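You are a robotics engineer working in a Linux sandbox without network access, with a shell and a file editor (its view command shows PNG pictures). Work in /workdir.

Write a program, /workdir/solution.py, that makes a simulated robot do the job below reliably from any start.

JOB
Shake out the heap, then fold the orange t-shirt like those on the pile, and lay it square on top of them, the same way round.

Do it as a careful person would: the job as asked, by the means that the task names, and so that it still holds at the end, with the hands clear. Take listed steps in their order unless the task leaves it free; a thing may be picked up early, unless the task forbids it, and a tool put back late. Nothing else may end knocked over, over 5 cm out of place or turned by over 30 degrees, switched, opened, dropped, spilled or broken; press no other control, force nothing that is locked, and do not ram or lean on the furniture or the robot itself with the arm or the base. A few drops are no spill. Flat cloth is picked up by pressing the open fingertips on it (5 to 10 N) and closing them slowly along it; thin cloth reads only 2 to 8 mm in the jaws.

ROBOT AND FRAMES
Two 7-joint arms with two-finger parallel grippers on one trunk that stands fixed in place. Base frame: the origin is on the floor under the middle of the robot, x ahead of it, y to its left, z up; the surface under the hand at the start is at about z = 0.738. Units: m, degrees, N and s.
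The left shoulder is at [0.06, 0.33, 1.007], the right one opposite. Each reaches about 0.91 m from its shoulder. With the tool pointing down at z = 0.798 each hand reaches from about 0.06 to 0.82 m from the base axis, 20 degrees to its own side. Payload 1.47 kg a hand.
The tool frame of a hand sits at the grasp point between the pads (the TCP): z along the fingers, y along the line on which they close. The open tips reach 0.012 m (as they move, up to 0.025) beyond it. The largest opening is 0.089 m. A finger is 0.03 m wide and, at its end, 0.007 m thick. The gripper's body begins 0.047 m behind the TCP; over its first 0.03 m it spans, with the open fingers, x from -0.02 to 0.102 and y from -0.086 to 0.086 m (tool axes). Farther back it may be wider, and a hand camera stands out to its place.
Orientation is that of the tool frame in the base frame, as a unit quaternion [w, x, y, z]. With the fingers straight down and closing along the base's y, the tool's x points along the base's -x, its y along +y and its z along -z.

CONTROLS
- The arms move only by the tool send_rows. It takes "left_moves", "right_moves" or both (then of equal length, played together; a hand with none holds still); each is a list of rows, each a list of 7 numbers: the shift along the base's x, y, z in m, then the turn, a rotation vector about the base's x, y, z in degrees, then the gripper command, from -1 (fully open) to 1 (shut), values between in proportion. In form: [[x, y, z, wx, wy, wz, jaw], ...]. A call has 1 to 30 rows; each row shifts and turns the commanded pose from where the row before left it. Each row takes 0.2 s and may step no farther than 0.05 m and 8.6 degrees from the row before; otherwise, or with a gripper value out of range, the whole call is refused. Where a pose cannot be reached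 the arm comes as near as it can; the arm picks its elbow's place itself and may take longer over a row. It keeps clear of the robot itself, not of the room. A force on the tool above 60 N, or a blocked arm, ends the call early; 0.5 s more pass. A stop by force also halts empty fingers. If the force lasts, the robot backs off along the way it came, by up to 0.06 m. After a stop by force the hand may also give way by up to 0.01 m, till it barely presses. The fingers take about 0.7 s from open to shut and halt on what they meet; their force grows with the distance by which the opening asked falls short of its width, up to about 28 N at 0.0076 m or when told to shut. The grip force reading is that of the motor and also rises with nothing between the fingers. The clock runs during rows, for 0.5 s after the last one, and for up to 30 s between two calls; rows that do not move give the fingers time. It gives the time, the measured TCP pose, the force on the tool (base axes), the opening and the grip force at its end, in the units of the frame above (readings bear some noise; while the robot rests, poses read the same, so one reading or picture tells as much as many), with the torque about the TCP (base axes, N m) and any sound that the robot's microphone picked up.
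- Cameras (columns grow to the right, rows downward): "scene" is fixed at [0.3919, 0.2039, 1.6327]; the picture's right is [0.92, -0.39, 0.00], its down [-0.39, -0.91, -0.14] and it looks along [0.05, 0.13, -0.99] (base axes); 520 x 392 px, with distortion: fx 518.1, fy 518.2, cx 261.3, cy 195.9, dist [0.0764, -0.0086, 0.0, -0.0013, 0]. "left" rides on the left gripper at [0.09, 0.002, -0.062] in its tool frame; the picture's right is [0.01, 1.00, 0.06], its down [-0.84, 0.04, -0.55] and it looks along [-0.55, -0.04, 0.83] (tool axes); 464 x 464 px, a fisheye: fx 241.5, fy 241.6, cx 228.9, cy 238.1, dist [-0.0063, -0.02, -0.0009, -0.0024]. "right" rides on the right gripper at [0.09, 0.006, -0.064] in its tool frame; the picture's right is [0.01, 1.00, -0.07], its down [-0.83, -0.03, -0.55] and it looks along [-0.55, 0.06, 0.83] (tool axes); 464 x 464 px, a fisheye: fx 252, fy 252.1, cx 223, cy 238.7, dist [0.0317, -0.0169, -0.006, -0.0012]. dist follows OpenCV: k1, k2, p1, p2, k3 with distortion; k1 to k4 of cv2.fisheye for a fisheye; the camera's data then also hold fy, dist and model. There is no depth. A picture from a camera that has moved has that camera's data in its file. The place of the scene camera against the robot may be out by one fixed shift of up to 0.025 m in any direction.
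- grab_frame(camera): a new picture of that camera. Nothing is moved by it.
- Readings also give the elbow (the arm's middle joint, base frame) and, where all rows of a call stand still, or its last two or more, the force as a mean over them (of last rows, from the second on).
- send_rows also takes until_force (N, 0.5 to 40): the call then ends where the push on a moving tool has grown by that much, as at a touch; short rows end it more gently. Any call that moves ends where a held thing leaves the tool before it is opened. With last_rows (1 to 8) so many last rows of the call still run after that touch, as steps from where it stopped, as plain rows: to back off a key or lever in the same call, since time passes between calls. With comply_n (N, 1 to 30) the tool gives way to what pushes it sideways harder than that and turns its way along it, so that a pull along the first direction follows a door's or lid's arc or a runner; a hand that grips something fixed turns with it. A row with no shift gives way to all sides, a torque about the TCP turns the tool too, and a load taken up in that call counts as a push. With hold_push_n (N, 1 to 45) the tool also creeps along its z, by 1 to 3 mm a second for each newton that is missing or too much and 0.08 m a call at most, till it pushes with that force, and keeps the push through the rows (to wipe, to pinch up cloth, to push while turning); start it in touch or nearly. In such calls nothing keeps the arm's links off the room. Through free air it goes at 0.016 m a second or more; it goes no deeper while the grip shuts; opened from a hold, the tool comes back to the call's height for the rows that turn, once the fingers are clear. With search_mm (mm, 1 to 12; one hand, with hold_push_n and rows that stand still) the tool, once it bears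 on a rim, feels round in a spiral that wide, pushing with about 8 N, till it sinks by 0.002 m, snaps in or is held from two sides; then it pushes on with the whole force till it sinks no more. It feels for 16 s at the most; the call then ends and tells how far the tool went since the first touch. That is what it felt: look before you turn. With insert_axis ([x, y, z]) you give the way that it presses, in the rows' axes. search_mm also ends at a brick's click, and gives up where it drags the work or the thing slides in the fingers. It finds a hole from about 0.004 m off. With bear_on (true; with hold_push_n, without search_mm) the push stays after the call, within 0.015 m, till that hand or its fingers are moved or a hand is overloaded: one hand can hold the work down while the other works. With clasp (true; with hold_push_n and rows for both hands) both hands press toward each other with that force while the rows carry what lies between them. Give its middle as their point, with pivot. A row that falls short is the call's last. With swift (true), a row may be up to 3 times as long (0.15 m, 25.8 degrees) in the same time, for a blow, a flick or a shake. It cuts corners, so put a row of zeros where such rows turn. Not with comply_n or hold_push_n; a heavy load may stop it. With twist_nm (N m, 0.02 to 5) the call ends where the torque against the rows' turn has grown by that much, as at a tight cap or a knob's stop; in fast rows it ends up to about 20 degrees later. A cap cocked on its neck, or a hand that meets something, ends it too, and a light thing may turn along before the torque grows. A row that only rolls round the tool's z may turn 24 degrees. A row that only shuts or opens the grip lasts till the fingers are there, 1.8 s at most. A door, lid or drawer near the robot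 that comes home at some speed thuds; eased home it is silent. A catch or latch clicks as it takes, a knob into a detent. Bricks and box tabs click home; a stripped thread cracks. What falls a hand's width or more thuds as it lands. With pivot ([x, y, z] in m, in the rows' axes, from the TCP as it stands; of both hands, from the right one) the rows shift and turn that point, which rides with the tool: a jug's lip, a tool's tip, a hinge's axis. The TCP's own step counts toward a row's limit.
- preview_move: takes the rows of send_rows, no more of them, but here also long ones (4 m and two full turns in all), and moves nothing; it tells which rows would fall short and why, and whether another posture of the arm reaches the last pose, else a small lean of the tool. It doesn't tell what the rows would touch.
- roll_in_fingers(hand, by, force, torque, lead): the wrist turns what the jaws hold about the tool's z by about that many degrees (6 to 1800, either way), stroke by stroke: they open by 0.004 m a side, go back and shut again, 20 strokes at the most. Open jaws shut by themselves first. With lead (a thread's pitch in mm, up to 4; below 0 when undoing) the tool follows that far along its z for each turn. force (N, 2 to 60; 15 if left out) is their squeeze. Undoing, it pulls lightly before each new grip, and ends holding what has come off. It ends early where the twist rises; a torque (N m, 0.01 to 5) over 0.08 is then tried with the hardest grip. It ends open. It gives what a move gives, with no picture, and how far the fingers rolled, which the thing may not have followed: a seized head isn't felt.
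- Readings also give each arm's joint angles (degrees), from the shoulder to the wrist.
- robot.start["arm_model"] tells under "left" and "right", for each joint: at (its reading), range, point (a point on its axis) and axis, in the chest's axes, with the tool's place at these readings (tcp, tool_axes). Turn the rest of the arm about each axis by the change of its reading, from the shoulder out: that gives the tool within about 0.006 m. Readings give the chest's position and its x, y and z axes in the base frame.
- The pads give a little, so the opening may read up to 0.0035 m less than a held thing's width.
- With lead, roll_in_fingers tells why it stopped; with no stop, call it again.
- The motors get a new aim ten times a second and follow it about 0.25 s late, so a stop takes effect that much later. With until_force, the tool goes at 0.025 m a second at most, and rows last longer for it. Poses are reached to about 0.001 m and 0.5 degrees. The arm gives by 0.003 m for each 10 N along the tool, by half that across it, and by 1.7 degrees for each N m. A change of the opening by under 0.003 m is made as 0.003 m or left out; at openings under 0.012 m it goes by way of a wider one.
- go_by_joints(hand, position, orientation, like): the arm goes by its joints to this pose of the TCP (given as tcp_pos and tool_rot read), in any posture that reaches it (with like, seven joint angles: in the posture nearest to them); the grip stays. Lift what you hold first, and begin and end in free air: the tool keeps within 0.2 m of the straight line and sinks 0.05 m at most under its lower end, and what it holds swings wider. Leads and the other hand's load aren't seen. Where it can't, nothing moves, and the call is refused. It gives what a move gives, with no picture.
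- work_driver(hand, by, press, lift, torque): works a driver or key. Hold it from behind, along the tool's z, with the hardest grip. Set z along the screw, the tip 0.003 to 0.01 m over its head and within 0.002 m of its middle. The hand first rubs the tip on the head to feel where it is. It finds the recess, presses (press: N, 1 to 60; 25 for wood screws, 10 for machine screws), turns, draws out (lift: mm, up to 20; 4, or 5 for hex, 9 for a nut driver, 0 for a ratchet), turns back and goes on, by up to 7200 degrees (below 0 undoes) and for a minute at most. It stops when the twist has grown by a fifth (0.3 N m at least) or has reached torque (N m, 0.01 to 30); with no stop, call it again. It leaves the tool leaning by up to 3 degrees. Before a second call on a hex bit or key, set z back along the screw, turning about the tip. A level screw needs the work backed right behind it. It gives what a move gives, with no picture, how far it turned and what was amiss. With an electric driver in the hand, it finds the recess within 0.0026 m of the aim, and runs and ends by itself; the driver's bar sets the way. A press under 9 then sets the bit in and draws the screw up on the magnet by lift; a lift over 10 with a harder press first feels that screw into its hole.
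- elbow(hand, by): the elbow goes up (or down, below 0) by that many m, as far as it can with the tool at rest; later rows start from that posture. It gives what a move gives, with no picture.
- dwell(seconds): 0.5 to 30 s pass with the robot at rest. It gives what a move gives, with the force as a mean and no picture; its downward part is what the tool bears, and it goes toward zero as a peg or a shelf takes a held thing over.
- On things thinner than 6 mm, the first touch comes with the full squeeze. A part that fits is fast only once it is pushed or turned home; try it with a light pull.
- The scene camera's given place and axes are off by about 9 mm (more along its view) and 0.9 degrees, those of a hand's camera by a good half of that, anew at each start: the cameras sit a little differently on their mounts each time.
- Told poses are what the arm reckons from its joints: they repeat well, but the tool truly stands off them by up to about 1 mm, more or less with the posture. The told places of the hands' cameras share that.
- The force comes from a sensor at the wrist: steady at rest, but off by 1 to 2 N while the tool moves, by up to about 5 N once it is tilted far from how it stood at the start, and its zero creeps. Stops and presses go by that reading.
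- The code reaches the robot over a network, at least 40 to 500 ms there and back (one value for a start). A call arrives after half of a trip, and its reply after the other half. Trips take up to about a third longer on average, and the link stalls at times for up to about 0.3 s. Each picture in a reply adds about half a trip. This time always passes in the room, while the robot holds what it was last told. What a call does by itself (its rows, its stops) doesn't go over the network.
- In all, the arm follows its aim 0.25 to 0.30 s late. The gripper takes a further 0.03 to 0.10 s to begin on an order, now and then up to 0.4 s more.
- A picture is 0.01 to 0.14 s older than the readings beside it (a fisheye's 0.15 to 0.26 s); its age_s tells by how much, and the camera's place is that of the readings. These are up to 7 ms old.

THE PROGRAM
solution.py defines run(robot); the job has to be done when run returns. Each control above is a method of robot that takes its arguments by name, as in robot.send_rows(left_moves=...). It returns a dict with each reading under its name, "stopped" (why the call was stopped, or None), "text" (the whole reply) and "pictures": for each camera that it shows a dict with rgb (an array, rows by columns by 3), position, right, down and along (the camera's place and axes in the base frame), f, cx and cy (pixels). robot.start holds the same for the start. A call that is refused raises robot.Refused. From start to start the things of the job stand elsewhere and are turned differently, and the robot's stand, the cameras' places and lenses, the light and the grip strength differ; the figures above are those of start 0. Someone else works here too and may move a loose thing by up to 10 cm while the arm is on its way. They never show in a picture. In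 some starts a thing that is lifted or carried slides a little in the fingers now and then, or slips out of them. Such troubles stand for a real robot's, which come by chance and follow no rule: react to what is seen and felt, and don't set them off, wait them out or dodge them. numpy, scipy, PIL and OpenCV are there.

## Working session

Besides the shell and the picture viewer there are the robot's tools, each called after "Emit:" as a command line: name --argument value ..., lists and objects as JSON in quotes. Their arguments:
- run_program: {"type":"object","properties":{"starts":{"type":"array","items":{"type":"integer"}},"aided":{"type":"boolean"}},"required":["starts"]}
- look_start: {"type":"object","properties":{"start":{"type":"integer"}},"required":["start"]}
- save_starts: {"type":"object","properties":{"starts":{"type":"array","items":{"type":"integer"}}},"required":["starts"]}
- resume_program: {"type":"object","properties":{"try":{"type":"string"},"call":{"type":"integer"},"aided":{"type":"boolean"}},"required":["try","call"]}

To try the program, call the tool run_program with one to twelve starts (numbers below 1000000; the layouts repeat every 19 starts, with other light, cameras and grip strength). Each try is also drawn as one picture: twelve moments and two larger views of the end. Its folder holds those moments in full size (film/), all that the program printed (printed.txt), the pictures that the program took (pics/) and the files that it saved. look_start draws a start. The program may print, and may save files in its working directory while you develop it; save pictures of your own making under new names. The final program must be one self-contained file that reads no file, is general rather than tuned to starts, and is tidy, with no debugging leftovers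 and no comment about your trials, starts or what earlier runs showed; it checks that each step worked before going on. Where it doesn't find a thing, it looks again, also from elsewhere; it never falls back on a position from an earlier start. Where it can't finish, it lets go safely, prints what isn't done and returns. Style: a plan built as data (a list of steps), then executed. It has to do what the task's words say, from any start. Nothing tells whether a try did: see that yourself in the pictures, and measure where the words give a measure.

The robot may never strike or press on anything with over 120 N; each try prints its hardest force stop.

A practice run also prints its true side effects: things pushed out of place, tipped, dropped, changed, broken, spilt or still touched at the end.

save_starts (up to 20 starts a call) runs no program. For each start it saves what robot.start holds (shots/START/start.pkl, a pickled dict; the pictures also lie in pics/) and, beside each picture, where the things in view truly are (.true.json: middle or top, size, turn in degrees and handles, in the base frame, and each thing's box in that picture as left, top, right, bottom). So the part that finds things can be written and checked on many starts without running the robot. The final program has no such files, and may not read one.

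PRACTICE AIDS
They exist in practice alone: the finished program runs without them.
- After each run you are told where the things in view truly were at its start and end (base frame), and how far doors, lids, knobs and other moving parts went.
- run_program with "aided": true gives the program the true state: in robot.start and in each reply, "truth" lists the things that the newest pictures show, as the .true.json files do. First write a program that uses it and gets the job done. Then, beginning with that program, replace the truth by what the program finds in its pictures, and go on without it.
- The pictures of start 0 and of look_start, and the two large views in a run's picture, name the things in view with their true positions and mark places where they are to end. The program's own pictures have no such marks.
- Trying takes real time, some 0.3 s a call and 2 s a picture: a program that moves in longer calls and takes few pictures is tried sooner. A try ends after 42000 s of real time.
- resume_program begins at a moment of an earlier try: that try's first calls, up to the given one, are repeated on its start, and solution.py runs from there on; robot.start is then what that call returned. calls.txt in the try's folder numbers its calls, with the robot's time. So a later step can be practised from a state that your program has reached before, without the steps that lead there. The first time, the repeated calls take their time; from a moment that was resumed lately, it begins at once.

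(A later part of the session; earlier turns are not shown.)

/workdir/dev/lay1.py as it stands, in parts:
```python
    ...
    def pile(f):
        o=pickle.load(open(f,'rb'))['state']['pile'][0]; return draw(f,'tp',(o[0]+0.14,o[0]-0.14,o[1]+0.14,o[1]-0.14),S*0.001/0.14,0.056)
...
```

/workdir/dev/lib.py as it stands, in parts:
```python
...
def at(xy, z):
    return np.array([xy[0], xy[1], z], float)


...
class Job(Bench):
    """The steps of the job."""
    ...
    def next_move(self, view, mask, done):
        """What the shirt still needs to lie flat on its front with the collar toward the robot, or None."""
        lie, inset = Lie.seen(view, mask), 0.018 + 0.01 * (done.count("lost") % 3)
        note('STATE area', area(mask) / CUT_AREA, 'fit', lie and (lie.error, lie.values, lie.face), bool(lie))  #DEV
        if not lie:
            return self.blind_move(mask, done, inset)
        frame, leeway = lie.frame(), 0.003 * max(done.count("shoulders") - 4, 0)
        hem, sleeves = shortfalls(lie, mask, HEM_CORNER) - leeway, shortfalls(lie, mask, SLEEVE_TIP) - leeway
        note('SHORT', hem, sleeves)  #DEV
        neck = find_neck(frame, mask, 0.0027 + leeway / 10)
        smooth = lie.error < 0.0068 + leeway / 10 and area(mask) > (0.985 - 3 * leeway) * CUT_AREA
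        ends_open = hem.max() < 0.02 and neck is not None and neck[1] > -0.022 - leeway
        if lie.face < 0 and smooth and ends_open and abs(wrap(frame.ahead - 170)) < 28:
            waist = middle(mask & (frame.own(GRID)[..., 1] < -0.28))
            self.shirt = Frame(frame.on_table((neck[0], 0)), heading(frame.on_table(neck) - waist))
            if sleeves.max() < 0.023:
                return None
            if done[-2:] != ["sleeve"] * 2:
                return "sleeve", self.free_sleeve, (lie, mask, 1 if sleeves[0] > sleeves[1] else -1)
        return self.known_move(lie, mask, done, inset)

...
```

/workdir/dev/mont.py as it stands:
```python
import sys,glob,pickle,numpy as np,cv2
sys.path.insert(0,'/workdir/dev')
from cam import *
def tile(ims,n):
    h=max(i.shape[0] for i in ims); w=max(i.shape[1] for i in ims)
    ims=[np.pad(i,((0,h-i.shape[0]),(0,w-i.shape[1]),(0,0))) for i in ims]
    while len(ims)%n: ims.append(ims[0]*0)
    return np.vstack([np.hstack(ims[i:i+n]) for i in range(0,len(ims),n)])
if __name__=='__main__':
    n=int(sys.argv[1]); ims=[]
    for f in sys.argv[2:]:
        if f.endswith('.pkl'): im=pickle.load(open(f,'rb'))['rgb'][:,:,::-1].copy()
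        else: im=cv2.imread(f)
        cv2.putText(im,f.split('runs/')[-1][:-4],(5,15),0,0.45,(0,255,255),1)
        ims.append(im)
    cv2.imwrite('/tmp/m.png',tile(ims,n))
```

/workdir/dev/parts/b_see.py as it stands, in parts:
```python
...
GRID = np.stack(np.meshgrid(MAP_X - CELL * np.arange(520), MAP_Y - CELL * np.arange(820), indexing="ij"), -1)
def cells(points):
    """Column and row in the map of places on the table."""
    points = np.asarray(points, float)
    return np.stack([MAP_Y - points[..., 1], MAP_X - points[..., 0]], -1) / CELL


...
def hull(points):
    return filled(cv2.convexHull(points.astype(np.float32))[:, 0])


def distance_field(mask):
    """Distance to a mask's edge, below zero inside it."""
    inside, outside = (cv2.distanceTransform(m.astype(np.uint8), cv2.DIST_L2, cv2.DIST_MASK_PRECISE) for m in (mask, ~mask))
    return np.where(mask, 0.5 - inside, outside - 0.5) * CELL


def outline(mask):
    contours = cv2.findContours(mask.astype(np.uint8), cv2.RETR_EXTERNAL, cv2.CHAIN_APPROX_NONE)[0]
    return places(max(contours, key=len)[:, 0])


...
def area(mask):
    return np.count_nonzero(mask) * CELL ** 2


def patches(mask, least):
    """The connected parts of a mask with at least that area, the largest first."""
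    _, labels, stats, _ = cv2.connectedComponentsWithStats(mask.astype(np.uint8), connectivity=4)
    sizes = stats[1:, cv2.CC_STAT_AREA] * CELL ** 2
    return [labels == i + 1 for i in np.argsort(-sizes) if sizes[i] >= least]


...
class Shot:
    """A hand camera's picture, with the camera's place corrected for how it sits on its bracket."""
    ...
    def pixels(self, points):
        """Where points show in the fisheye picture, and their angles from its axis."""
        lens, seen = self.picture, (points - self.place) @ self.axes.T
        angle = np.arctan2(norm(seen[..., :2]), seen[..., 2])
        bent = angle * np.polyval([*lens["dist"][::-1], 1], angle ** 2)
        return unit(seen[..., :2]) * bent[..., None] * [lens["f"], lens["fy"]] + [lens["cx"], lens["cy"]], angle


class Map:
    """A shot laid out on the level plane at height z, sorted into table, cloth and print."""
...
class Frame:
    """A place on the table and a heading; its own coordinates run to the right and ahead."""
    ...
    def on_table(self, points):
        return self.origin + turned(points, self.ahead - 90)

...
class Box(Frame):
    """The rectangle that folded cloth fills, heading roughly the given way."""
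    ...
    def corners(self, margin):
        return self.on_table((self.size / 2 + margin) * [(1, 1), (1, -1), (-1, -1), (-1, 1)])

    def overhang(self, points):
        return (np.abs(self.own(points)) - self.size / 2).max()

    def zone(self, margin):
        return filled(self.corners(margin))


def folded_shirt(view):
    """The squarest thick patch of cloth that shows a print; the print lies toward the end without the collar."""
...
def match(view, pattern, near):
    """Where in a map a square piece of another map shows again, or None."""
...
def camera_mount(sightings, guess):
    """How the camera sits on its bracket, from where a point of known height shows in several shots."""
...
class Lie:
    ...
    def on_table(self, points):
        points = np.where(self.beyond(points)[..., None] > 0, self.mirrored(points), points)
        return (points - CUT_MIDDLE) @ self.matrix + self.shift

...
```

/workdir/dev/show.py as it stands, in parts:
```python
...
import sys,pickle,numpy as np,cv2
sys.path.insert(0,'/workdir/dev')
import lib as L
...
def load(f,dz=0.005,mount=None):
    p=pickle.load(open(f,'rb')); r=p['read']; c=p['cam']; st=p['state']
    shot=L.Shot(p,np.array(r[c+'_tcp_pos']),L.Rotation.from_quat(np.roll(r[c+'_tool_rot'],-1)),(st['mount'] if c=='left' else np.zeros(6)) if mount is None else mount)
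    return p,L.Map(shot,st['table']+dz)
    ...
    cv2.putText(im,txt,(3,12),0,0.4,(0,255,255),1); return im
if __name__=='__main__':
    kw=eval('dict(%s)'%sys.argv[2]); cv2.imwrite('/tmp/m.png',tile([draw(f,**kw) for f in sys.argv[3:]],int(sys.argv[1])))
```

```bash
cd /workdir; ls -d runs/02* ; ls -la runs/021_start113 2>/dev/null | head; df -h /workdir /tmp | cat; du -sh runs; free -g | cat; uptime
```

```text
runs/020_start86
runs/021_start113
runs/021_start114
runs/021_start115
runs/021_start116
runs/021_start117
runs/021_start118
runs/021_start119
runs/021_start120
runs/021_start121
runs/021_start122
runs/021_start123
runs/021_start124
total 76
drwxr-xr-x   4 agent agent  4096 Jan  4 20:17 .
drwxr-xr-x 145 agent agent  4096 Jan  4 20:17 ..
drwxr-xr-x   2 agent agent  4096 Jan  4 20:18 .link
drwxr-xr-x   2 agent agent  4096 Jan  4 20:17 pics
-rw-r--r--   1 agent agent     0 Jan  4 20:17 printed.txt
-rw-r--r--   1 agent agent 58557 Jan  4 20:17 solution.py
Filesystem      Size  Used Avail Use% Mounted on
/dev/vda        252G  7.5G   74G  10% /
/dev/vda        252G  7.5G   74G  10% /
5.6G	runs
               total        used        free      shared  buff/cache   available
Mem:               3           0           3           0           0           3
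Swap:              0           0           0
 20:18:37 up 17:50,  0 users,  load average: 0.40, 0.19, 0.07
```

```bash
cd /workdir; for d in runs/021_start*; do echo $d $(ls $d/pics | wc -l) $(cat $d/printed.txt | head -3); done; ls runs/021_start113/pics; ps aux --sort=-%mem | head -5 | cut -c1-160; dmesg 2>/dev/null | tail -5; nproc
```

```text
runs/021_start113 28
runs/021_start114 28
runs/021_start115 28
runs/021_start116 28
runs/021_start117 28
runs/021_start118 28
runs/021_start119 28
runs/021_start120 28
runs/021_start121 28
runs/021_start122 28
runs/021_start123 28
runs/021_start124 28
000_left.json
000_left.png
000_right.json
000_right.png
000_scene.json
000_scene.png
006_left.json
006_left.png
012_left.json
012_left.png
019_left.json
019_left.png
021_left.json
021_left.png
023_left.json
023_left.png
026_left.json
026_left.png
028_left.json
028_left.png
030_left.json
030_left.png
033_left.json
033_left.png
036_left.json
036_left.png
038_left.json
038_left.png
USER       PID %CPU %MEM    VSZ   RSS TTY      STAT START   TIME COMMAND
root         1  0.4  0.3  67004 15156 ?        S<Ll 02:28   4:35 /process_api --firecracker-init --addr 0.0.0.0:2024 --max-ws-buffer-size 32768 --block-local-co
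agent      449  0.0  0.1   6040  5084 ?        Ss   02:28   0:00 bash /dev/fd/3
agent    11678  0.0  0.1   7112  4192 ?        R    20:18   0:00 ps aux --sort=-%mem
2
```

Emit:
run_program --starts '[125,126,127,128,129,130,131,132,133,134,135,136]'

```text
start 125: the program ran to its end; ended at 459 s after 248 calls; force stops 0; side effects: none; picture: runs/022_start125/film.png
truly, at the start (base frame, m): orange t-shirt middle [0.446, 0.392, 0.782], its own corners (two of the hem, then the upper outer ends) [[0.507, 0.387, 0.751], [0.458, 0.381, 0.751], [0.395, 0.421, 0.75], [0.504, 0.309, 0.75]], the middle of its top edge [0.397, 0.373, 0.751], 18% lying open; folded orange t-shirt middle [0.504, 0.153, 0.779]; folded orange t-shirt middle [0.509, 0.159, 0.759]
truly, at the end (base frame, m): orange t-shirt middle [0.49, 0.154, 0.789], its own corners (two of the hem, then the upper outer ends) [[0.56, 0.141, 0.788], [0.576, 0.157, 0.793], [0.497, 0.191, 0.788], [0.502, 0.108, 0.792]], the middle of its top edge [0.601, 0.157, 0.791], 27% lying open
The shirt lies folded on the pile.

start 126: the program ran to its end; ended at 451 s after 226 calls; force stops 0; side effects: none; picture: runs/022_start126/film.png
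truly, at the start (base frame, m): orange t-shirt middle [0.467, 0.289, 0.756], its own corners (two of the hem, then the upper outer ends) [[0.436, 0.22, 0.733], [0.388, 0.262, 0.733], [0.397, 0.366, 0.733], [0.503, 0.205, 0.733]], the middle of its top edge [0.482, 0.362, 0.742], 24% lying open; folded orange t-shirt middle [0.549, 0.015, 0.762]; folded orange t-shirt middle [0.553, 0.023, 0.742]
truly, at the end (base frame, m): orange t-shirt middle [0.528, 0.017, 0.771], its own corners (two of the hem, then the upper outer ends) [[0.607, 0.057, 0.776], [0.608, 0.023, 0.775], [0.543, 0.057, 0.776], [0.556, -0.025, 0.776]], the middle of its top edge [0.623, 0.05, 0.781], 26% lying open
The shirt lies folded on the pile.

start 127: the program ran to its end; ended at 433 s after 211 calls; force stops 0; side effects: none; picture: runs/022_start127/film.png
truly, at the start (base frame, m): orange t-shirt middle [0.466, 0.354, 0.769], its own corners (two of the hem, then the upper outer ends) [[0.457, 0.31, 0.736], [0.439, 0.361, 0.736], [0.458, 0.47, 0.735], [0.522, 0.313, 0.735]], the middle of its top edge [0.467, 0.384, 0.791], 19% lying open; folded orange t-shirt middle [0.434, -0.008, 0.764]; folded orange t-shirt middle [0.441, -0.002, 0.744]
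truly, at the end (base frame, m): orange t-shirt middle [0.419, -0.005, 0.774], its own corners (two of the hem, then the upper outer ends) [[0.503, -0.024, 0.775], [0.515, -0.011, 0.782], [0.435, 0.025, 0.775], [0.416, -0.043, 0.775]], the middle of its top edge [0.519, -0.018, 0.786], 26% lying open
The shirt lies folded on the pile.

start 128: the program ran to its end; ended at 350 s after 202 calls; force stops 0; side effects: none; picture: runs/022_start128/film.png
truly, at the start (base frame, m): orange t-shirt middle [0.469, 0.378, 0.769], its own corners (two of the hem, then the upper outer ends) [[0.471, 0.32, 0.742], [0.448, 0.371, 0.742], [0.454, 0.463, 0.742], [0.537, 0.335, 0.741]], the middle of its top edge [0.463, 0.446, 0.759], 20% lying open; folded orange t-shirt middle [0.428, 0.065, 0.77]; folded orange t-shirt middle [0.431, 0.073, 0.75]
truly, at the end (base frame, m): orange t-shirt middle [0.415, 0.064, 0.781], its own corners (two of the hem, then the upper outer ends) [[0.498, 0.107, 0.787], [0.51, 0.075, 0.784], [0.395, 0.066, 0.778], [0.408, 0.025, 0.793]], the middle of its top edge [0.513, 0.106, 0.792], 26% lying open
The shirt lies folded on the pile.

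start 129: the program ran to its end; ended at 671 s after 347 calls; force stops 0; side effects: none; picture: runs/022_start129/film.png
truly, at the start (base frame, m): orange t-shirt middle [0.455, 0.41, 0.783], its own corners (two of the hem, then the upper outer ends) [[0.46, 0.34, 0.751], [0.467, 0.38, 0.751], [0.39, 0.461, 0.751], [0.563, 0.403, 0.751]], the middle of its top edge [0.421, 0.462, 0.766], 20% lying open; folded orange t-shirt middle [0.417, 0.168, 0.779]; folded orange t-shirt middle [0.424, 0.172, 0.76]
truly, at the end (base frame, m): orange t-shirt middle [0.412, 0.165, 0.792], its own corners (two of the hem, then the upper outer ends) [[0.496, 0.155, 0.802], [0.499, 0.141, 0.802], [0.443, 0.203, 0.792], [0.412, 0.12, 0.796]], the middle of its top edge [0.51, 0.139, 0.798], 24% lying open
The shirt lies folded on the pile.

start 130: the program ran to its end; ended at 889 s after 464 calls; force stops 0; side effects: none; picture: runs/022_start130/film.png
truly, at the start (base frame, m): orange t-shirt middle [0.525, 0.361, 0.773], its own corners (two of the hem, then the upper outer ends) [[0.616, 0.449, 0.751], [0.565, 0.444, 0.751], [0.468, 0.474, 0.75], [0.59, 0.294, 0.75]], the middle of its top edge [0.433, 0.371, 0.755], 24% lying open; folded orange t-shirt middle [0.522, 0.034, 0.779]; folded orange t-shirt middle [0.525, 0.042, 0.759]
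truly, at the end (base frame, m): orange t-shirt middle [0.491, 0.043, 0.791], its own corners (two of the hem, then the upper outer ends) [[0.568, 0.066, 0.796], [0.577, 0.006, 0.779], [0.477, 0.071, 0.796], [0.525, -0.002, 0.791]], the middle of its top edge [0.603, 0.072, 0.79], 27% lying open
The shirt lies folded on the pile.

start 131: the program ran to its end; ended at 829 s after 427 calls; force stops 0; side effects: none; picture: runs/022_start131/film.png
truly, at the start (base frame, m): orange t-shirt middle [0.458, 0.369, 0.769], its own corners (two of the hem, then the upper outer ends) [[0.526, 0.392, 0.74], [0.466, 0.396, 0.761], [0.397, 0.441, 0.739], [0.541, 0.305, 0.739]], the middle of its top edge [0.394, 0.385, 0.742], 18% lying open; folded orange t-shirt middle [0.501, 0.124, 0.767]; folded orange t-shirt middle [0.507, 0.131, 0.748]
truly, at the end (base frame, m): orange t-shirt middle [0.491, 0.131, 0.778], its own corners (two of the hem, then the upper outer ends) [[0.568, 0.149, 0.779], [0.559, 0.109, 0.781], [0.522, 0.181, 0.775], [0.486, 0.114, 0.779]], the middle of its top edge [0.575, 0.115, 0.787], 25% lying open
The shirt lies folded on the pile.

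start 132: the program ran to its end; ended at 1561 s after 747 calls; force stops 0; side effects: none; picture: runs/022_start132/film.png
truly, at the start (base frame, m): orange t-shirt middle [0.487, 0.341, 0.777], its own corners (two of the hem, then the upper outer ends) [[0.566, 0.341, 0.747], [0.494, 0.336, 0.747], [0.443, 0.442, 0.747], [0.537, 0.261, 0.747]], the middle of its top edge [0.405, 0.368, 0.751], 20% lying open; folded orange t-shirt middle [0.469, -0.024, 0.775]; folded orange t-shirt middle [0.475, -0.02, 0.755]
truly, at the end (base frame, m): orange t-shirt middle [0.447, -0.007, 0.786], its own corners (two of the hem, then the upper outer ends) [[0.528, -0.026, 0.782], [0.415, 0.05, 0.774], [0.494, 0.01, 0.79], [0.476, -0.056, 0.778]], the middle of its top edge [0.562, -0.035, 0.783], 27% lying open
The shirt lies folded on the pile.

start 133: the program ran to its end; ended at 735 s after 402 calls; force stops 0; side effects: none; picture: runs/022_start133/film.png
truly, at the start (base frame, m): orange t-shirt middle [0.524, 0.34, 0.77], its own corners (two of the hem, then the upper outer ends) [[0.446, 0.345, 0.74], [0.518, 0.346, 0.74], [0.562, 0.237, 0.739], [0.479, 0.423, 0.739]], the middle of its top edge [0.605, 0.308, 0.743], 21% lying open; folded orange t-shirt middle [0.486, 0.068, 0.768]; folded orange t-shirt middle [0.489, 0.075, 0.748]
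truly, at the end (base frame, m): orange t-shirt middle [0.473, 0.067, 0.778], its own corners (two of the hem, then the upper outer ends) [[0.568, 0.088, 0.781], [0.568, 0.073, 0.783], [0.473, 0.107, 0.775], [0.49, 0.026, 0.786]], the middle of its top edge [0.573, 0.101, 0.783], 26% lying open
The shirt lies folded on the pile.

start 134: the program ran to its end; ended at 352 s after 192 calls; force stops 0; side effects: none; picture: runs/022_start134/film.png
truly, at the start (base frame, m): orange t-shirt middle [0.48, 0.391, 0.784], its own corners (two of the hem, then the upper outer ends) [[0.473, 0.347, 0.751], [0.453, 0.398, 0.751], [0.471, 0.507, 0.75], [0.537, 0.351, 0.75]], the middle of its top edge [0.481, 0.421, 0.806], 19% lying open; folded orange t-shirt middle [0.44, 0.143, 0.779]; folded orange t-shirt middle [0.445, 0.149, 0.759]
truly, at the end (base frame, m): orange t-shirt middle [0.42, 0.142, 0.789], its own corners (two of the hem, then the upper outer ends) [[0.501, 0.126, 0.791], [0.495, 0.139, 0.796], [0.435, 0.188, 0.786], [0.44, 0.104, 0.795]], the middle of its top edge [0.523, 0.152, 0.801], 27% lying open
The shirt lies folded on the pile.

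start 135: the program ran to its end; ended at 531 s after 282 calls; force stops 0; side effects: none; picture: runs/022_start135/film.png
truly, at the start (base frame, m): orange t-shirt middle [0.425, 0.317, 0.777], its own corners (two of the hem, then the upper outer ends) [[0.488, 0.31, 0.751], [0.462, 0.292, 0.751], [0.425, 0.234, 0.751], [0.423, 0.4, 0.751]], the middle of its top edge [0.373, 0.266, 0.764], 22% lying open; folded orange t-shirt middle [0.44, 0.075, 0.779]; folded orange t-shirt middle [0.442, 0.083, 0.759]
truly, at the end (base frame, m): orange t-shirt middle [0.428, 0.065, 0.789], its own corners (two of the hem, then the upper outer ends) [[0.504, 0.099, 0.79], [0.52, 0.095, 0.792], [0.416, 0.083, 0.79], [0.458, 0.034, 0.792]], the middle of its top edge [0.516, 0.13, 0.792], 27% lying open
The shirt lies folded on the pile.

start 136: the program ran to its end; ended at 501 s after 231 calls; force stops 0; side effects: none; picture: runs/022_start136/film.png
truly, at the start (base frame, m): orange t-shirt middle [0.424, 0.315, 0.768], its own corners (two of the hem, then the upper outer ends) [[0.399, 0.257, 0.734], [0.407, 0.298, 0.734], [0.48, 0.309, 0.734], [0.466, 0.228, 0.734]], the middle of its top edge [0.431, 0.382, 0.734], 19% lying open; folded orange t-shirt middle [0.409, 0.03, 0.762]; folded orange t-shirt middle [0.414, 0.036, 0.743]
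truly, at the end (base frame, m): orange t-shirt middle [0.41, 0.038, 0.773], its own corners (two of the hem, then the upper outer ends) [[0.504, 0.02, 0.777], [0.501, 0.03, 0.783], [0.413, 0.066, 0.776], [0.437, 0.019, 0.775]], the middle of its top edge [0.504, 0.027, 0.786], 25% lying open
The shirt lies folded on the pile.
```

```bash
cd /workdir; ls runs/022_start132 runs/022_start132/film; ls runs/022_start132/pics | tail -6; cat runs/022_start132/pics/$(ls runs/022_start132/pics | grep json | tail -1); tail -12 runs/022_start132/calls.txt | cut -c1-200
```

```text
runs/022_start132:
calls.txt
film
film.png
pics
printed.txt
solution.py

runs/022_start132/film:
00_0s.png
01_52s.png
02_86s.png
03_160s.png
04_255s.png
05_355s.png
06_546s.png
07_716s.png
08_884s.png
09_1089s.png
10_1274s.png
11_1561s.png
795_left.json
795_left.png
807_left.json
807_left.png
809_left.json
809_left.png
{"position": [0.47, -0.0262, 1.1855], "right": [-0.6547, -0.7558, 0.0142], "down": [-0.6142, 0.5428, 0.5727], "along": [-0.4406, 0.3662, -0.8197], "f": 236.9, "cx": 223.2, "cy": 230.6, "fy": 236.9, "dist": [0.0137, -0.0263, -0.0023, -0.0019], "model": "fisheye", "age_s": 0.231}736 1543.3 s send_rows
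737 1544.6 s send_rows
738 1546.0 s send_rows
739 1547.5 s send_rows
740 1550.2 s send_rows
741 1551.8 s send_rows
742 1554.0 s send_rows
743 1555.7 s send_rows
744 1556.0 s grab_frame
745 1557.8 s send_rows
746 1558.2 s grab_frame
747 1561.0 s send_rows
```

View /workdir/runs/022_start132/film.png

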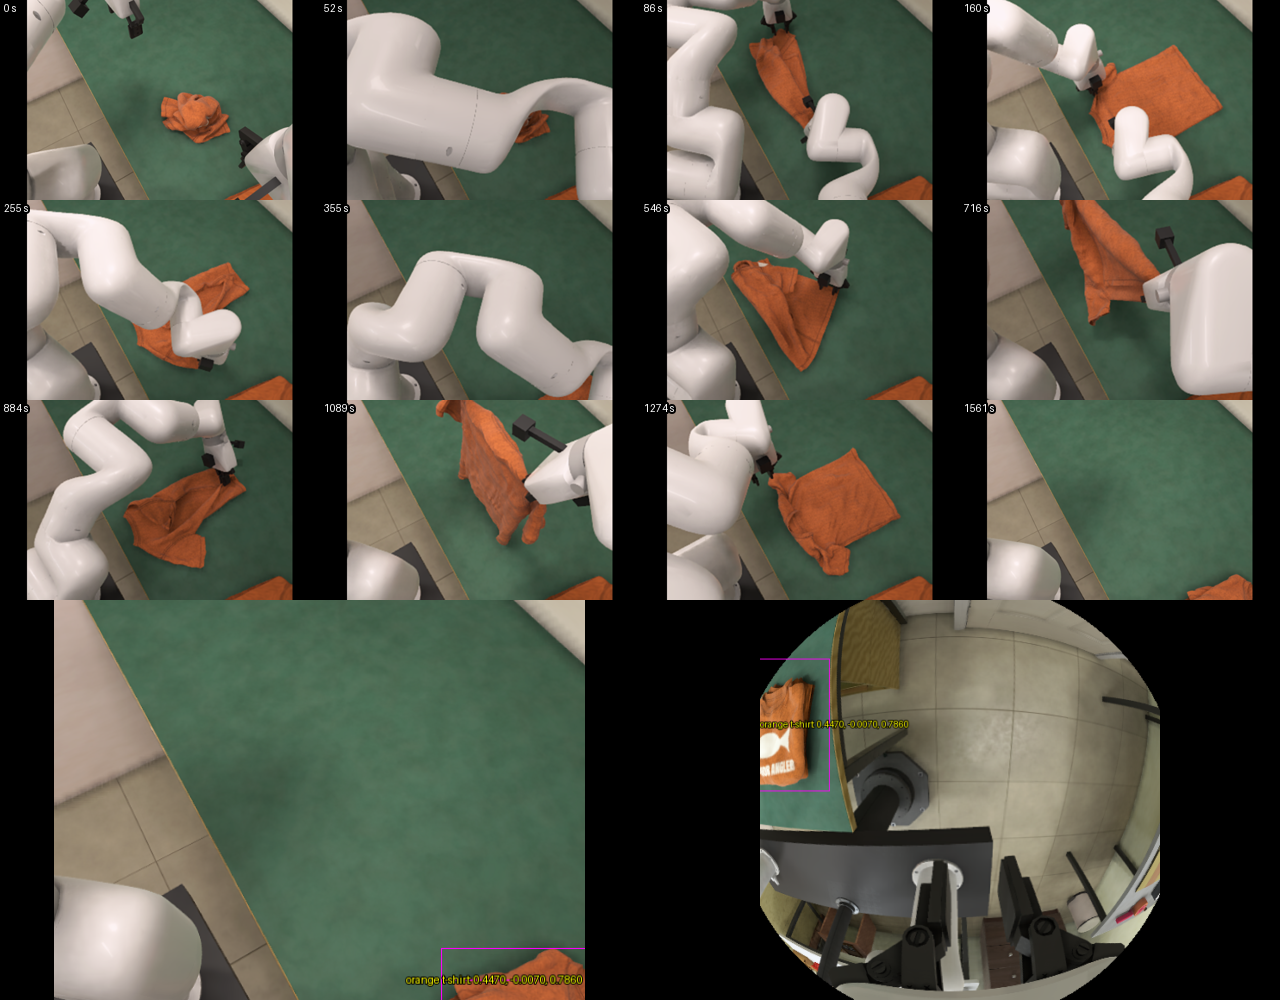

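```bash
cd /workdir; cat dev/show.py | head -30; cat > dev/t_end.py <<'E'
"""t_end.py RUN [k]: end state of final-build runs, from the program's own pictures"""
import sys,glob,json,re,numpy as np,cv2
sys.path.insert(0,'/workdir/dev')
from show import *
from scipy.spatial.transform import Rotation as R
I=lambda x:np.round(np.array(x)*1000).astype(int).tolist()
def pics(d):
    fs=sorted(glob.glob(d+'/pics/*_left.json'),key=lambda f:int(f.split('/')[-1].split('_')[0]))
    return [dict(json.load(open(f)),file=f[:-4]+'png',n=int(f.split('/')[-1].split('_')[0])) for f in fs]
def shot(p,mount=np.zeros(6)):
    q={k:np.array(v) if isinstance(v,list) else v for k,v in p.items()}; q['rgb']=cv2.imread(p['file'])[...,::-1].copy()
    A=np.array([q['right'],q['down'],q['along']]); T=np.array([[0,1,0],[-0.835,0,-0.55],[-0.55,0,0.835]])
    rot=R.from_matrix(A.T@T); return L.Shot(q,q['position']-rot.apply([0.09,0,-0.062]),rot,mount)
def setup(d):
    P=pics(d); k=next(i for i in range(2,len(P)) if P[i]['position'][2]<1.15)
    top=P[k]['position'][2]-0.062-0.24
    views=[L.Map(shot(p),top) for p in P[k:k+7]]; pile=L.folded_shirt(views[0]); mark=pile.on_table((0,-0.03))
    pat=cv2.getRectSubPix(views[0].colour[...,2].copy(),(55,55),tuple(L.cells(mark)))
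    found=[(v.shot,L.match(v,pat,mark)) for v in views]
    mount=L.camera_mount([(s,s.pixels(L.at(x,top))[0]) for s,x in found if x is not None],L.at(mark,top))
    piles=[p for p in P[k+7:] if abs(p['position'][2]-P[k]['position'][2])<0.02]
    stacks=[p for p in P[k+7:] if abs(p['position'][2]-P[k]['position'][2]-0.1)<0.02]
    return P,top,mount,piles,stacks
def flat(s,F,z,k,r=0.14):
    X,Y=np.meshgrid(np.linspace(-r,r,int(2000*r*k)),np.linspace(r,-r,int(2000*r*k))); Q=F.on_table(np.dstack([X,Y]))
    return cv2.remap(s.picture['rgb'][...,::-1].copy(),s.pixels(np.dstack([Q,np.full(X.shape,z)]))[0].astype(np.float32),None,cv2.INTER_CUBIC)
def edge(v,B): return L.outline(max(L.patches(v.cloth,0.01),key=lambda q:L.area(q&B.zone(0))))
if __name__=='__main__':
    k=float(sys.argv[2]) if len(sys.argv)>2 else 1.4; ims=[]; every=len(sys.argv)>3
    for d in sorted(sum((glob.glob(f'/workdir/runs/{r}_start*') for r in sys.argv[1].split(',')),[])):
        P,top,mount,piles,stacks=setup(d)
        B0=L.folded_shirt(L.Map(shot(piles[0],mount),top-0.008))
        for j,pp in enumerate(piles):
            own=[p for p in stacks if p['n']>pp['n'] and (j+1==len(piles) or p['n']<piles[j+1]['n'])]
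            if not own or (j+1<len(piles))!=every: continue
            v=L.Map(shot(pp,mount),top-0.008); B=L.folded_shirt(v); e0=B.own(edge(v,B))
            s=shot(own[-1],mount); e=B.own(edge(L.Map(s,top+0.018),B)); m=B.own(L.GRID[L.Map(s,top+0.022).white&B.zone(0.02)])
            if not len(m): m=np.zeros((1,2))
            print(d.split('start')[1],'lay',j,'over pile: right,collar',I(e.max(0)-e0.max(0)),'left,fold',I(e0.min(0)-e.min(0)),'box',I(B.overhang(B.on_table(e))),'print',I([m[:,0].mean(),np.percentile(m[:,1],98)-np.percentile(B.mark[:,1],98)]),'%.2f'%(len(m)/len(B.mark)),'pile moved',I(B.origin-B0.origin),'%.0f'%(B.ahead-B0.ahead),I(B.size))
            im=flat(s,B,top+0.018,k); px=lambda q:np.round(np.c_[q[:,0]+0.14,0.14-q[:,1]]*1000*k).astype(np.int32)
            cv2.polylines(im,[px(e0)],True,(255,255,0),1); cv2.putText(im,d.split('start')[1]+' lay %d'%j,(3,15),0,0.5,(0,255,255),1); ims.append(im)
    cv2.imwrite('/tmp/m.png',tile(ims,min(len(ims),1700//len(im))))
E
python3 dev/t_end.py 022
```

```text
"""show.py N [-m] [-f] files: top views"""
import sys,pickle,numpy as np,cv2
sys.path.insert(0,'/workdir/dev')
import lib as L
from mont import tile
def load(f,dz=0.005,mount=None):
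    p=pickle.load(open(f,'rb')); r=p['read']; c=p['cam']; st=p['state']
    shot=L.Shot(p,np.array(r[c+'_tcp_pos']),L.Rotation.from_quat(np.roll(r[c+'_tool_rot'],-1)),(st['mount'] if c=='left' else np.zeros(6)) if mount is None else mount)
    return p,L.Map(shot,st['table']+dz)
def shirt(p):
    for t in p.get('truth') or []:
        if t['name']=='orange t-shirt': return t
def draw(f,opts='',box=(0.85,0.15,1.0,0.1),k=1,dz=0.005):
    p,v=load(f,dz); t=shirt(p); im=cv2.resize(np.clip(v.colour[...,::-1],0,255).astype(np.uint8),None,fx=k,fy=k,interpolation=cv2.INTER_CUBIC)
    px=lambda q: np.round((L.cells(q)+0.5)*k-0.5).astype(np.int32)
    line=lambda q,c: cv2.polylines(im,[px(q)],True,c,1)
    txt=f.split('runs/')[-1][4:-6].replace('start','')+(' %.2f'%t['lies_open'] if t and 'lies_open' in t else '')
    if 'm' in opts:
        for m,c in((v.cloth,(255,0,0)),(v.white,(255,0,255)),(v.bare,(0,255,0)),(v.seen,(0,0,0))):
            for q in L.patches(m,0.0001): line(L.outline(q),c)
    if 'p' in opts and p['state']['pile']:
        o,a,s=p['state']['pile']; line(L.Frame(o,a).on_table(np.array([(-1,-1),(1,-1),(1,1),(0,0.9),(-1,1)])*s/2),(255,255,255))
    if 't' in opts and t:
        for c in t['own_corners']+[t['neck']]: cv2.circle(im,tuple(px(c[:2]).tolist()),2,(0,255,255),-1)
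    a=px([box[0],box[2]]); b=px([box[1],box[3]]); im=im[max(a[1],0):b[1],max(a[0],0):b[0]].copy()
    cv2.putText(im,txt,(3,12),0,0.4,(0,255,255),1); return im
if __name__=='__main__':
    kw=eval('dict(%s)'%sys.argv[2]); cv2.imwrite('/tmp/m.png',tile([draw(f,**kw) for f in sys.argv[3:]],int(sys.argv[1])))
125 lay 1 over pile: right,collar [3, -5] left,fold [8, -1] box 9 print [-5, 4] 0.93 pile moved [0, 0] 2 [182, 212]
126 lay 1 over pile: right,collar [-3, -9] left,fold [8, 4] box 11 print [0, -1] 0.96 pile moved [0, 0] -0 [181, 211]
127 lay 1 over pile: right,collar [4, -8] left,fold [-1, 1] box 6 print [-6, 4] 0.90 pile moved [0, 0] -1 [182, 212]
128 lay 1 over pile: right,collar [5, -6] left,fold [7, -7] box 10 print [-3, 4] 0.96 pile moved [0, 0] -0 [180, 211]
129 lay 1 over pile: right,collar [1, 2] left,fold [-7, -11] box 11 print [8, 13] 0.87 pile moved [0, 0] 0 [180, 211]
130 lay 1 over pile: right,collar [-6, -8] left,fold [12, 12] box 15 print [-11, 8] 0.92 pile moved [0, -1] -1 [183, 214]
131 lay 1 over pile: right,collar [-1, -10] left,fold [8, 2] box 9 print [-11, 6] 0.87 pile moved [0, 0] 2 [180, 210]
132 lay 3 over pile: right,collar [1, -3] left,fold [8, 11] box 14 print [1, 3] 0.95 pile moved [3, -1] 0 [177, 208]
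133 lay 2 over pile: right,collar [4, -6] left,fold [7, 1] box 10 print [-5, -2] 1.06 pile moved [3, 1] -1 [176, 206]
134 lay 1 over pile: right,collar [4, -7] left,fold [4, 4] box 7 print [-3, 0] 0.91 pile moved [0, 0] -0 [179, 210]
135 lay 1 over pile: right,collar [5, -4] left,fold [1, -1] box 8 print [1, -5] 0.97 pile moved [-1, 0] -1 [181, 212]
136 lay 1 over pile: right,collar [-6, 0] left,fold [6, -10] box 9 print [-8, 16] 0.90 pile moved [-1, 1] -0 [181, 210]
```

View /tmp/m.png

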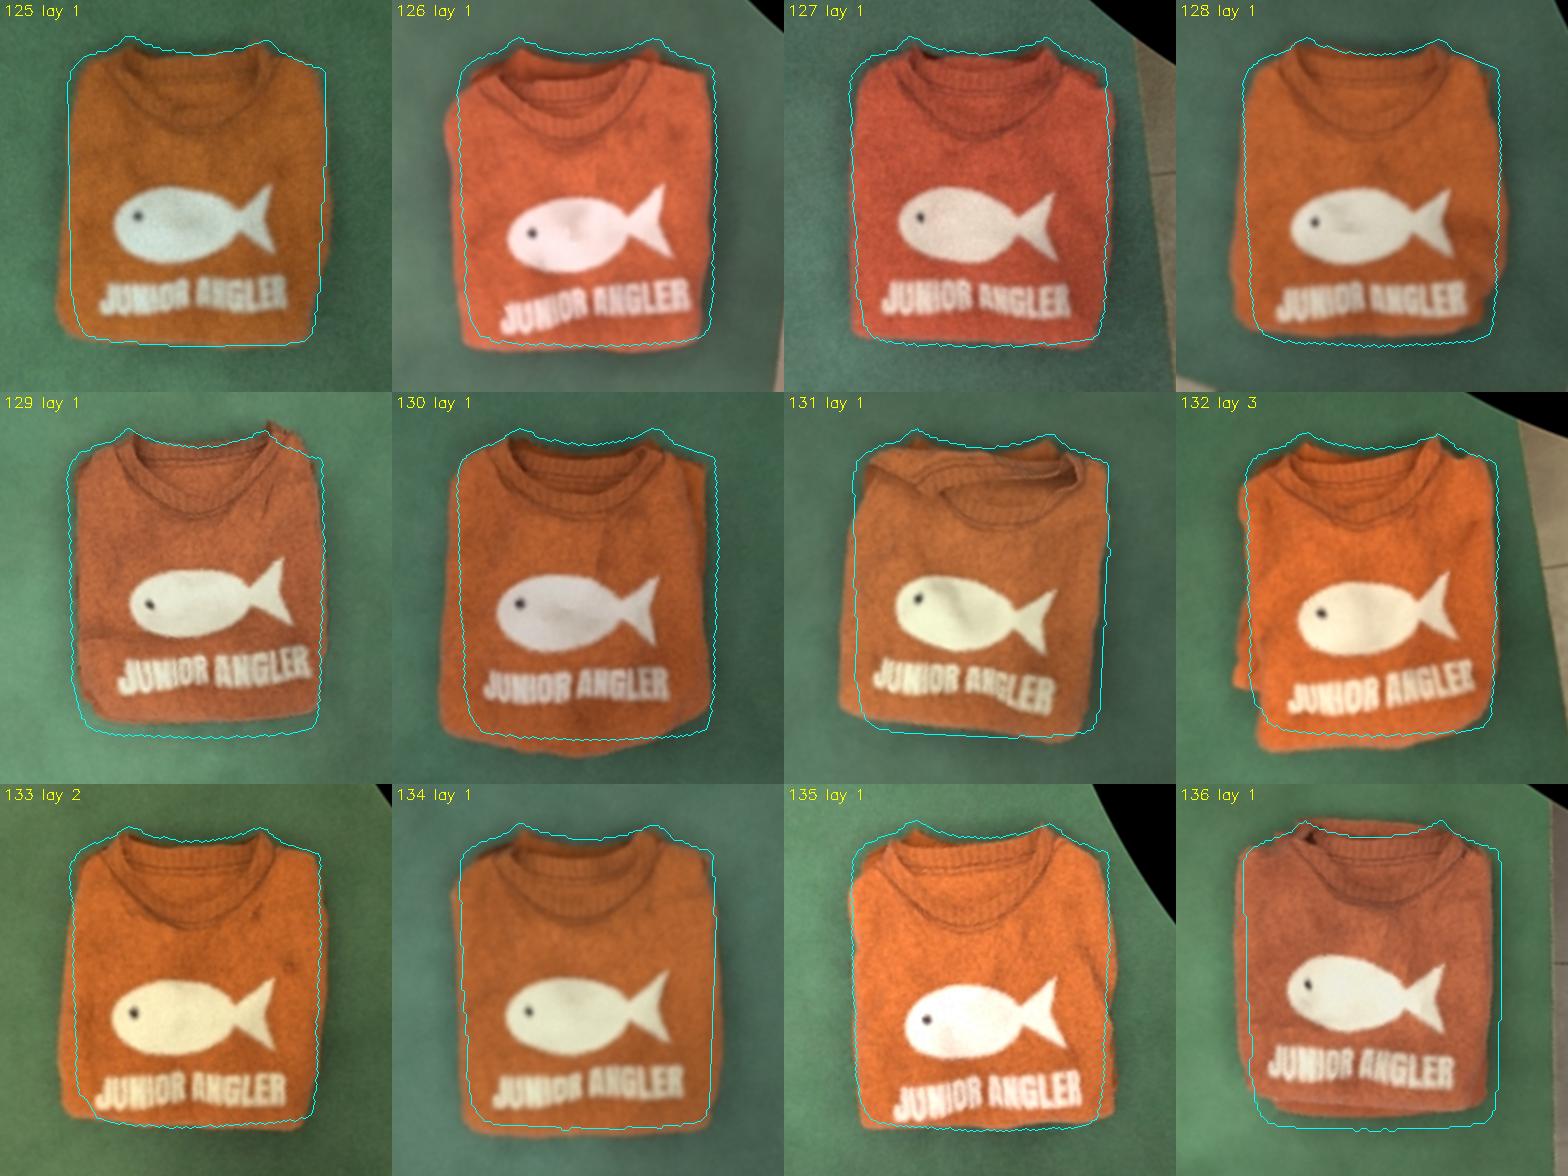

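```bash
cd /workdir; cat > dev/t_seq.py <<'E'
"""t_seq.py RUN k n starts...: the last n looks before each lay, and the looks at the stack"""
import sys; sys.path.insert(0,'/workdir/dev')
from t_end import *
run,k,n=sys.argv[1],float(sys.argv[2]),int(sys.argv[3]); rows=[]
for s in sys.argv[4:]:
    d=f'/workdir/runs/{run}_start{s}'; P,top,mount,piles,stacks=setup(d); table=top-0.036
    for j,pp in enumerate(piles):
        own=[p for p in stacks if p['n']>pp['n'] and (j+1==len(piles) or p['n']<piles[j+1]['n'])]
        if not own: continue
        B=L.folded_shirt(L.Map(shot(pp,mount),top-0.008))
        looks=[p for p in P if p['n']<own[0]['n'] and p['position'][2]>1.28]
        looks=[p for a,p in zip([dict(n=-9)]+looks,looks) if p['n']-a['n']>5][-n-1:-1]
        m=L.patches(L.Map(shot(looks[-1],mount),table+0.005).cloth&~B.zone(0.04),0.012)[0]; K=L.Box(m,170)
        F=L.Frame(K.on_table((0,-0.1)),K.ahead); row=[]
        for p in looks:
            im=flat(shot(p,mount),F,table+0.008,k,0.26); cv2.putText(im,'%s %d'%(s,p['n']),(3,12),0,0.4,(0,255,255),1); row.append(im)
        S=len(im); row+=[cv2.resize(flat(shot(p,mount),B,top+0.018,1),(S,S),interpolation=cv2.INTER_AREA) for p in (own[0],own[-1])]
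        rows+=row
cv2.imwrite('/tmp/m.png',tile(rows,n+2))
E
python3 dev/t_seq.py 022 0.48 6 130 131 132 133
```

```text
(no output)
```

View /tmp/m.png

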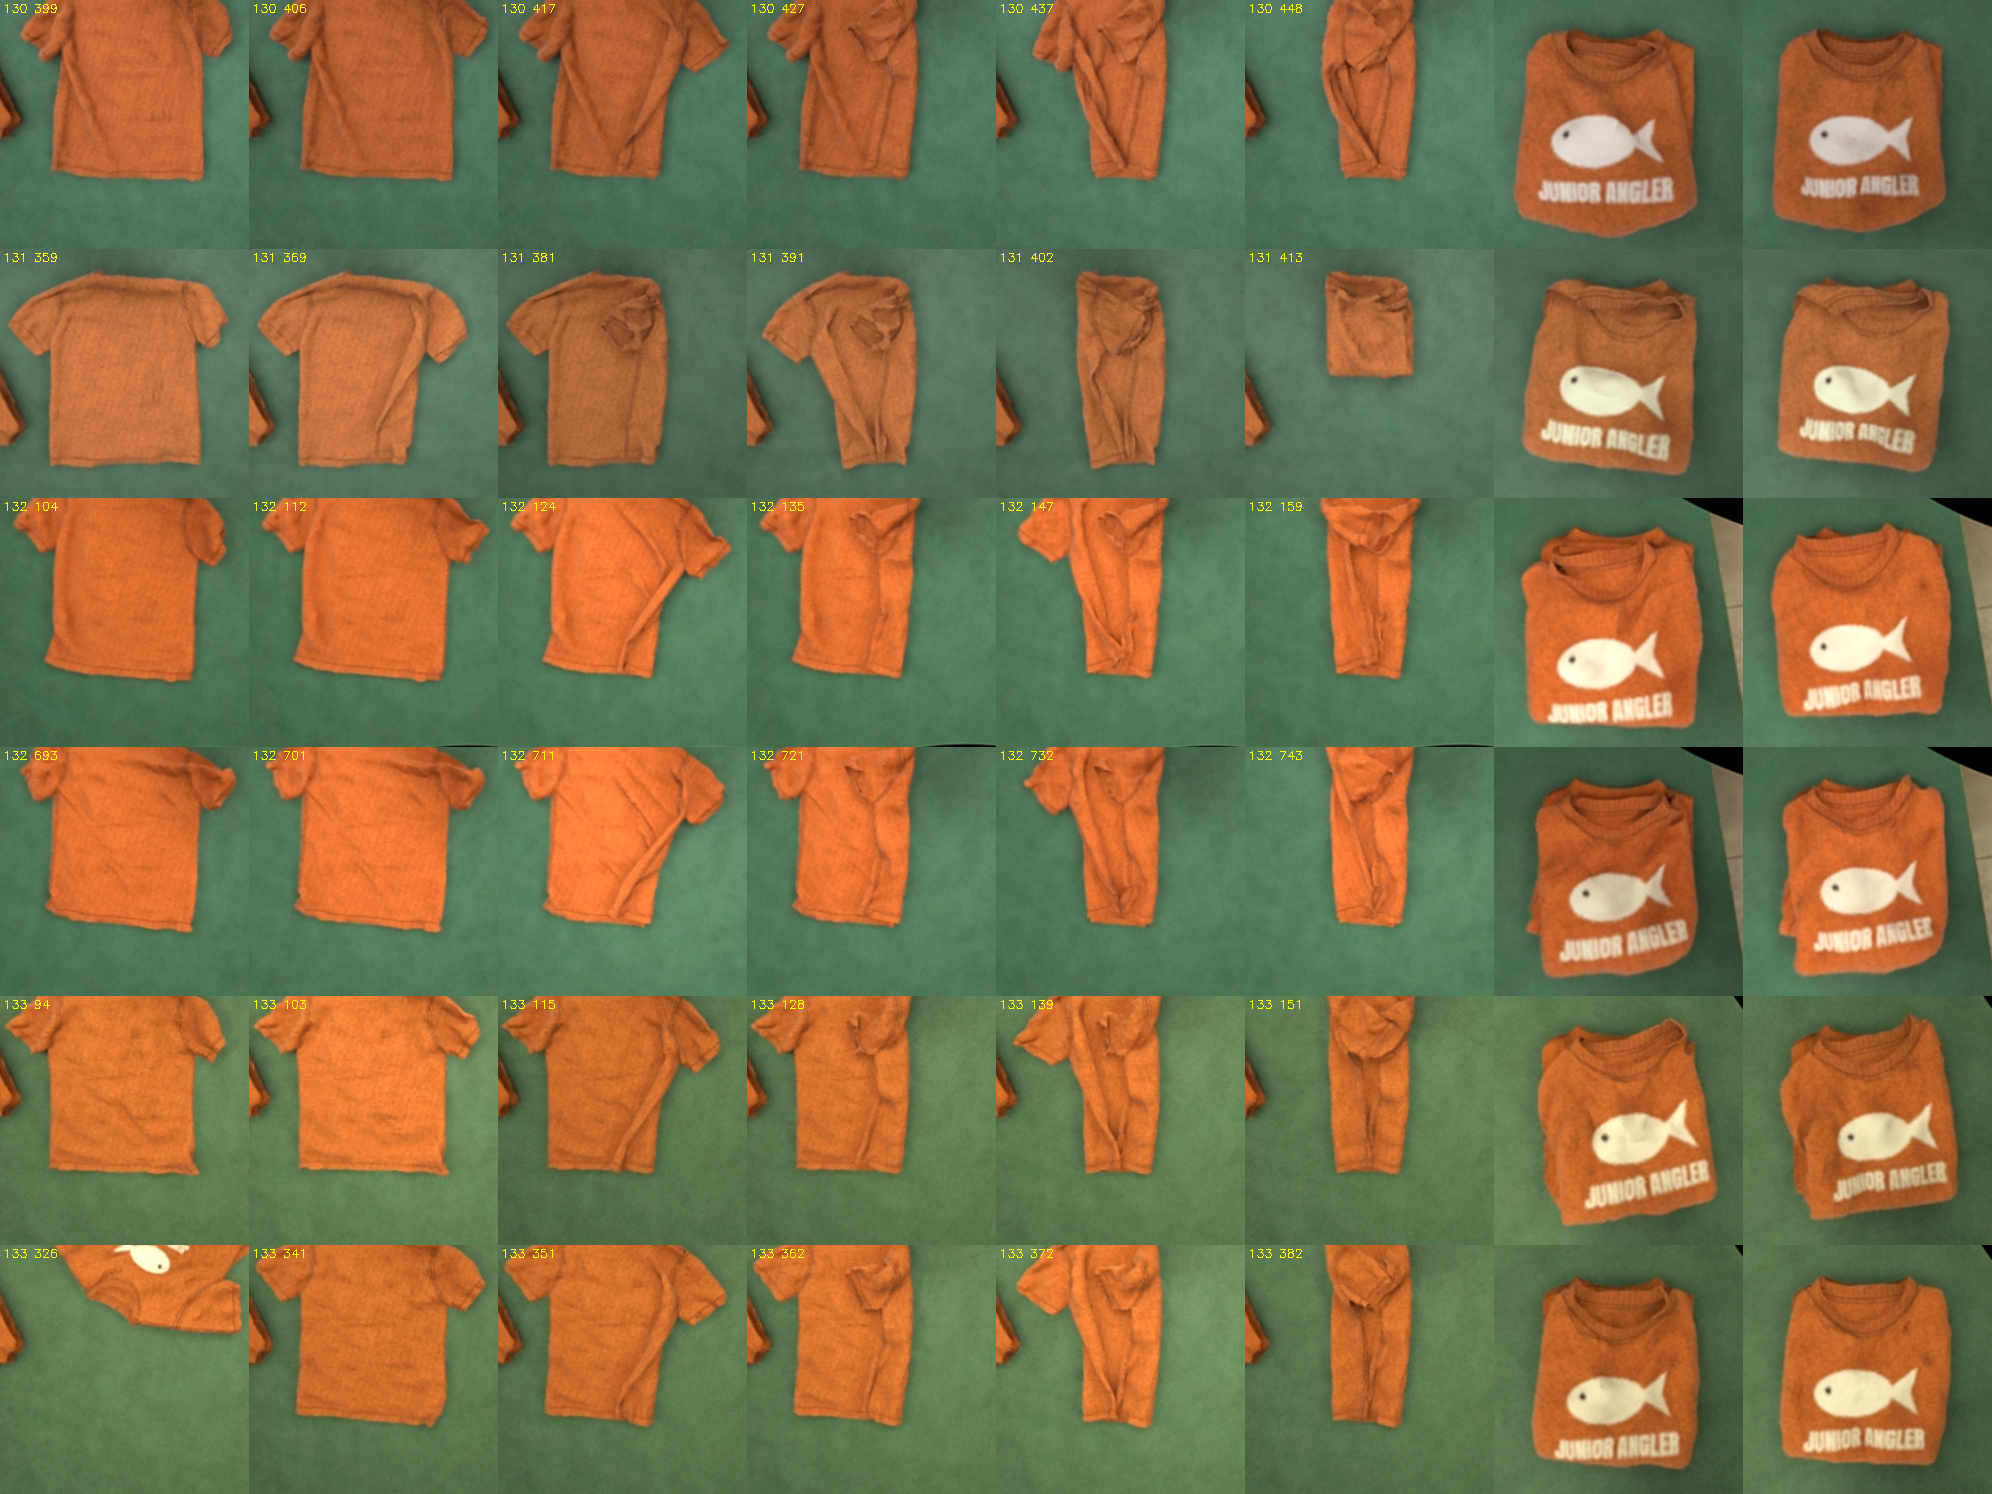

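```bash
cd /workdir; cat > dev/t_spread.py <<'E'
"""t_spread.py RUN k cols starts...: the looks of the spreading in a final-build run, with the decisions made anew"""
import sys; sys.path.insert(0,'/workdir/dev')
from t_end import *
def replay(d):
    P,top,mount,piles,stacks=setup(d); table=top-0.036
    job=L.Job.__new__(L.Job); job.table=table; job.pile_top=top; job.puzzles=0
    job.pile=L.folded_shirt(L.Map(shot(piles[0],mount),top-0.008))
    bare=L.patches(L.Map(shot(P[1]),table).bare,0)[0]; job.room=-L.distance_field(L.hull(L.outline(bare)))
    looks=[p for p in P if p['n']>piles[0]['n'] and p['position'][2]>1.28]
    looks=[p for p,b in zip(looks,looks[1:]+[dict(n=1e9)]) if b['n']-p['n']>4]
    done=[]; folding=0
    for p in looks:
        v=L.Map(shot(p,mount),table+0.005); foot,eye=job.pile.corners(0.012),v.shot.place
        t=eye[:2]+(foot-eye[:2])*(eye[2]-table)/(eye[2]-top-0.05); f=L.patches(v.cloth&~L.hull(np.vstack([foot,t])),0.012)
        if not f: folding=0; done=[]; continue
        if folding: folding-=1; yield p,v,f[0],'fold',{}; continue
        notes={}; L.note=lambda *a:notes.update({a[0]:a[1:]})
        try: nm=job.next_move(v,f[0],done)
        except L.Trouble: nm=('trouble',)
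        yield p,v,f[0],nm[0] if nm else 'FLAT',notes
        if nm: done.append(nm[0])
        else: folding=5; done=[]
if __name__=='__main__':
    run,k,cols=sys.argv[1],float(sys.argv[2]),int(sys.argv[3]); ims=[]
    for s in sys.argv[4:]:
        out=[]
        for p,v,m,name,n in replay(f'/workdir/runs/{run}_start{s}'):
            a=dict(shoulders='C',corners='B',sleeve='S',fold='f',FLAT='FLAT').get(name,name[3].upper()); out.append(a)
            if a=='f': continue
            im=flat(v.shot,L.Frame((0.5,0.5),180),v.z,k,0.33); txt=['%s %d %s %.2f'%(s,p['n'],a,L.area(m)/L.CUT_AREA)]
            if L.area(m)>0.8*L.CUT_AREA and 'NECK' in n: txt+=['e%.1f n%s %.1f'%(n['STATE area'][2][0]*1000,n['NECK'][0] is not None and I(n['NECK'][0]),n['NECK'][1]*1000),'%s%s'%(I(n['SHORT'][0]),I(n['SHORT'][1]))]
            for i,t in enumerate(txt): cv2.putText(im,t,(2,11 if i==0 else len(im)-27+12*i),0,0.38,(0,255,255),1)
            ims.append(im)
        print(s,' '.join(out))
    cv2.imwrite('/tmp/m.png',tile(ims,cols))
E
time python3 dev/t_spread.py 022 0.3 10 129 130 131
```

```text
129 R B R B B L B R B C C C C C C C B S FLAT f f f f f R R
130 R B L B B L B R B R B B L B C C C C C C C C B C C C FLAT f f f f f R
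131 R B L B C C S S C C C C C S FLAT f f f f f C C C C R L R R R R
real	0m35.867s
user	0m36.181s
sys	0m0.443s
```

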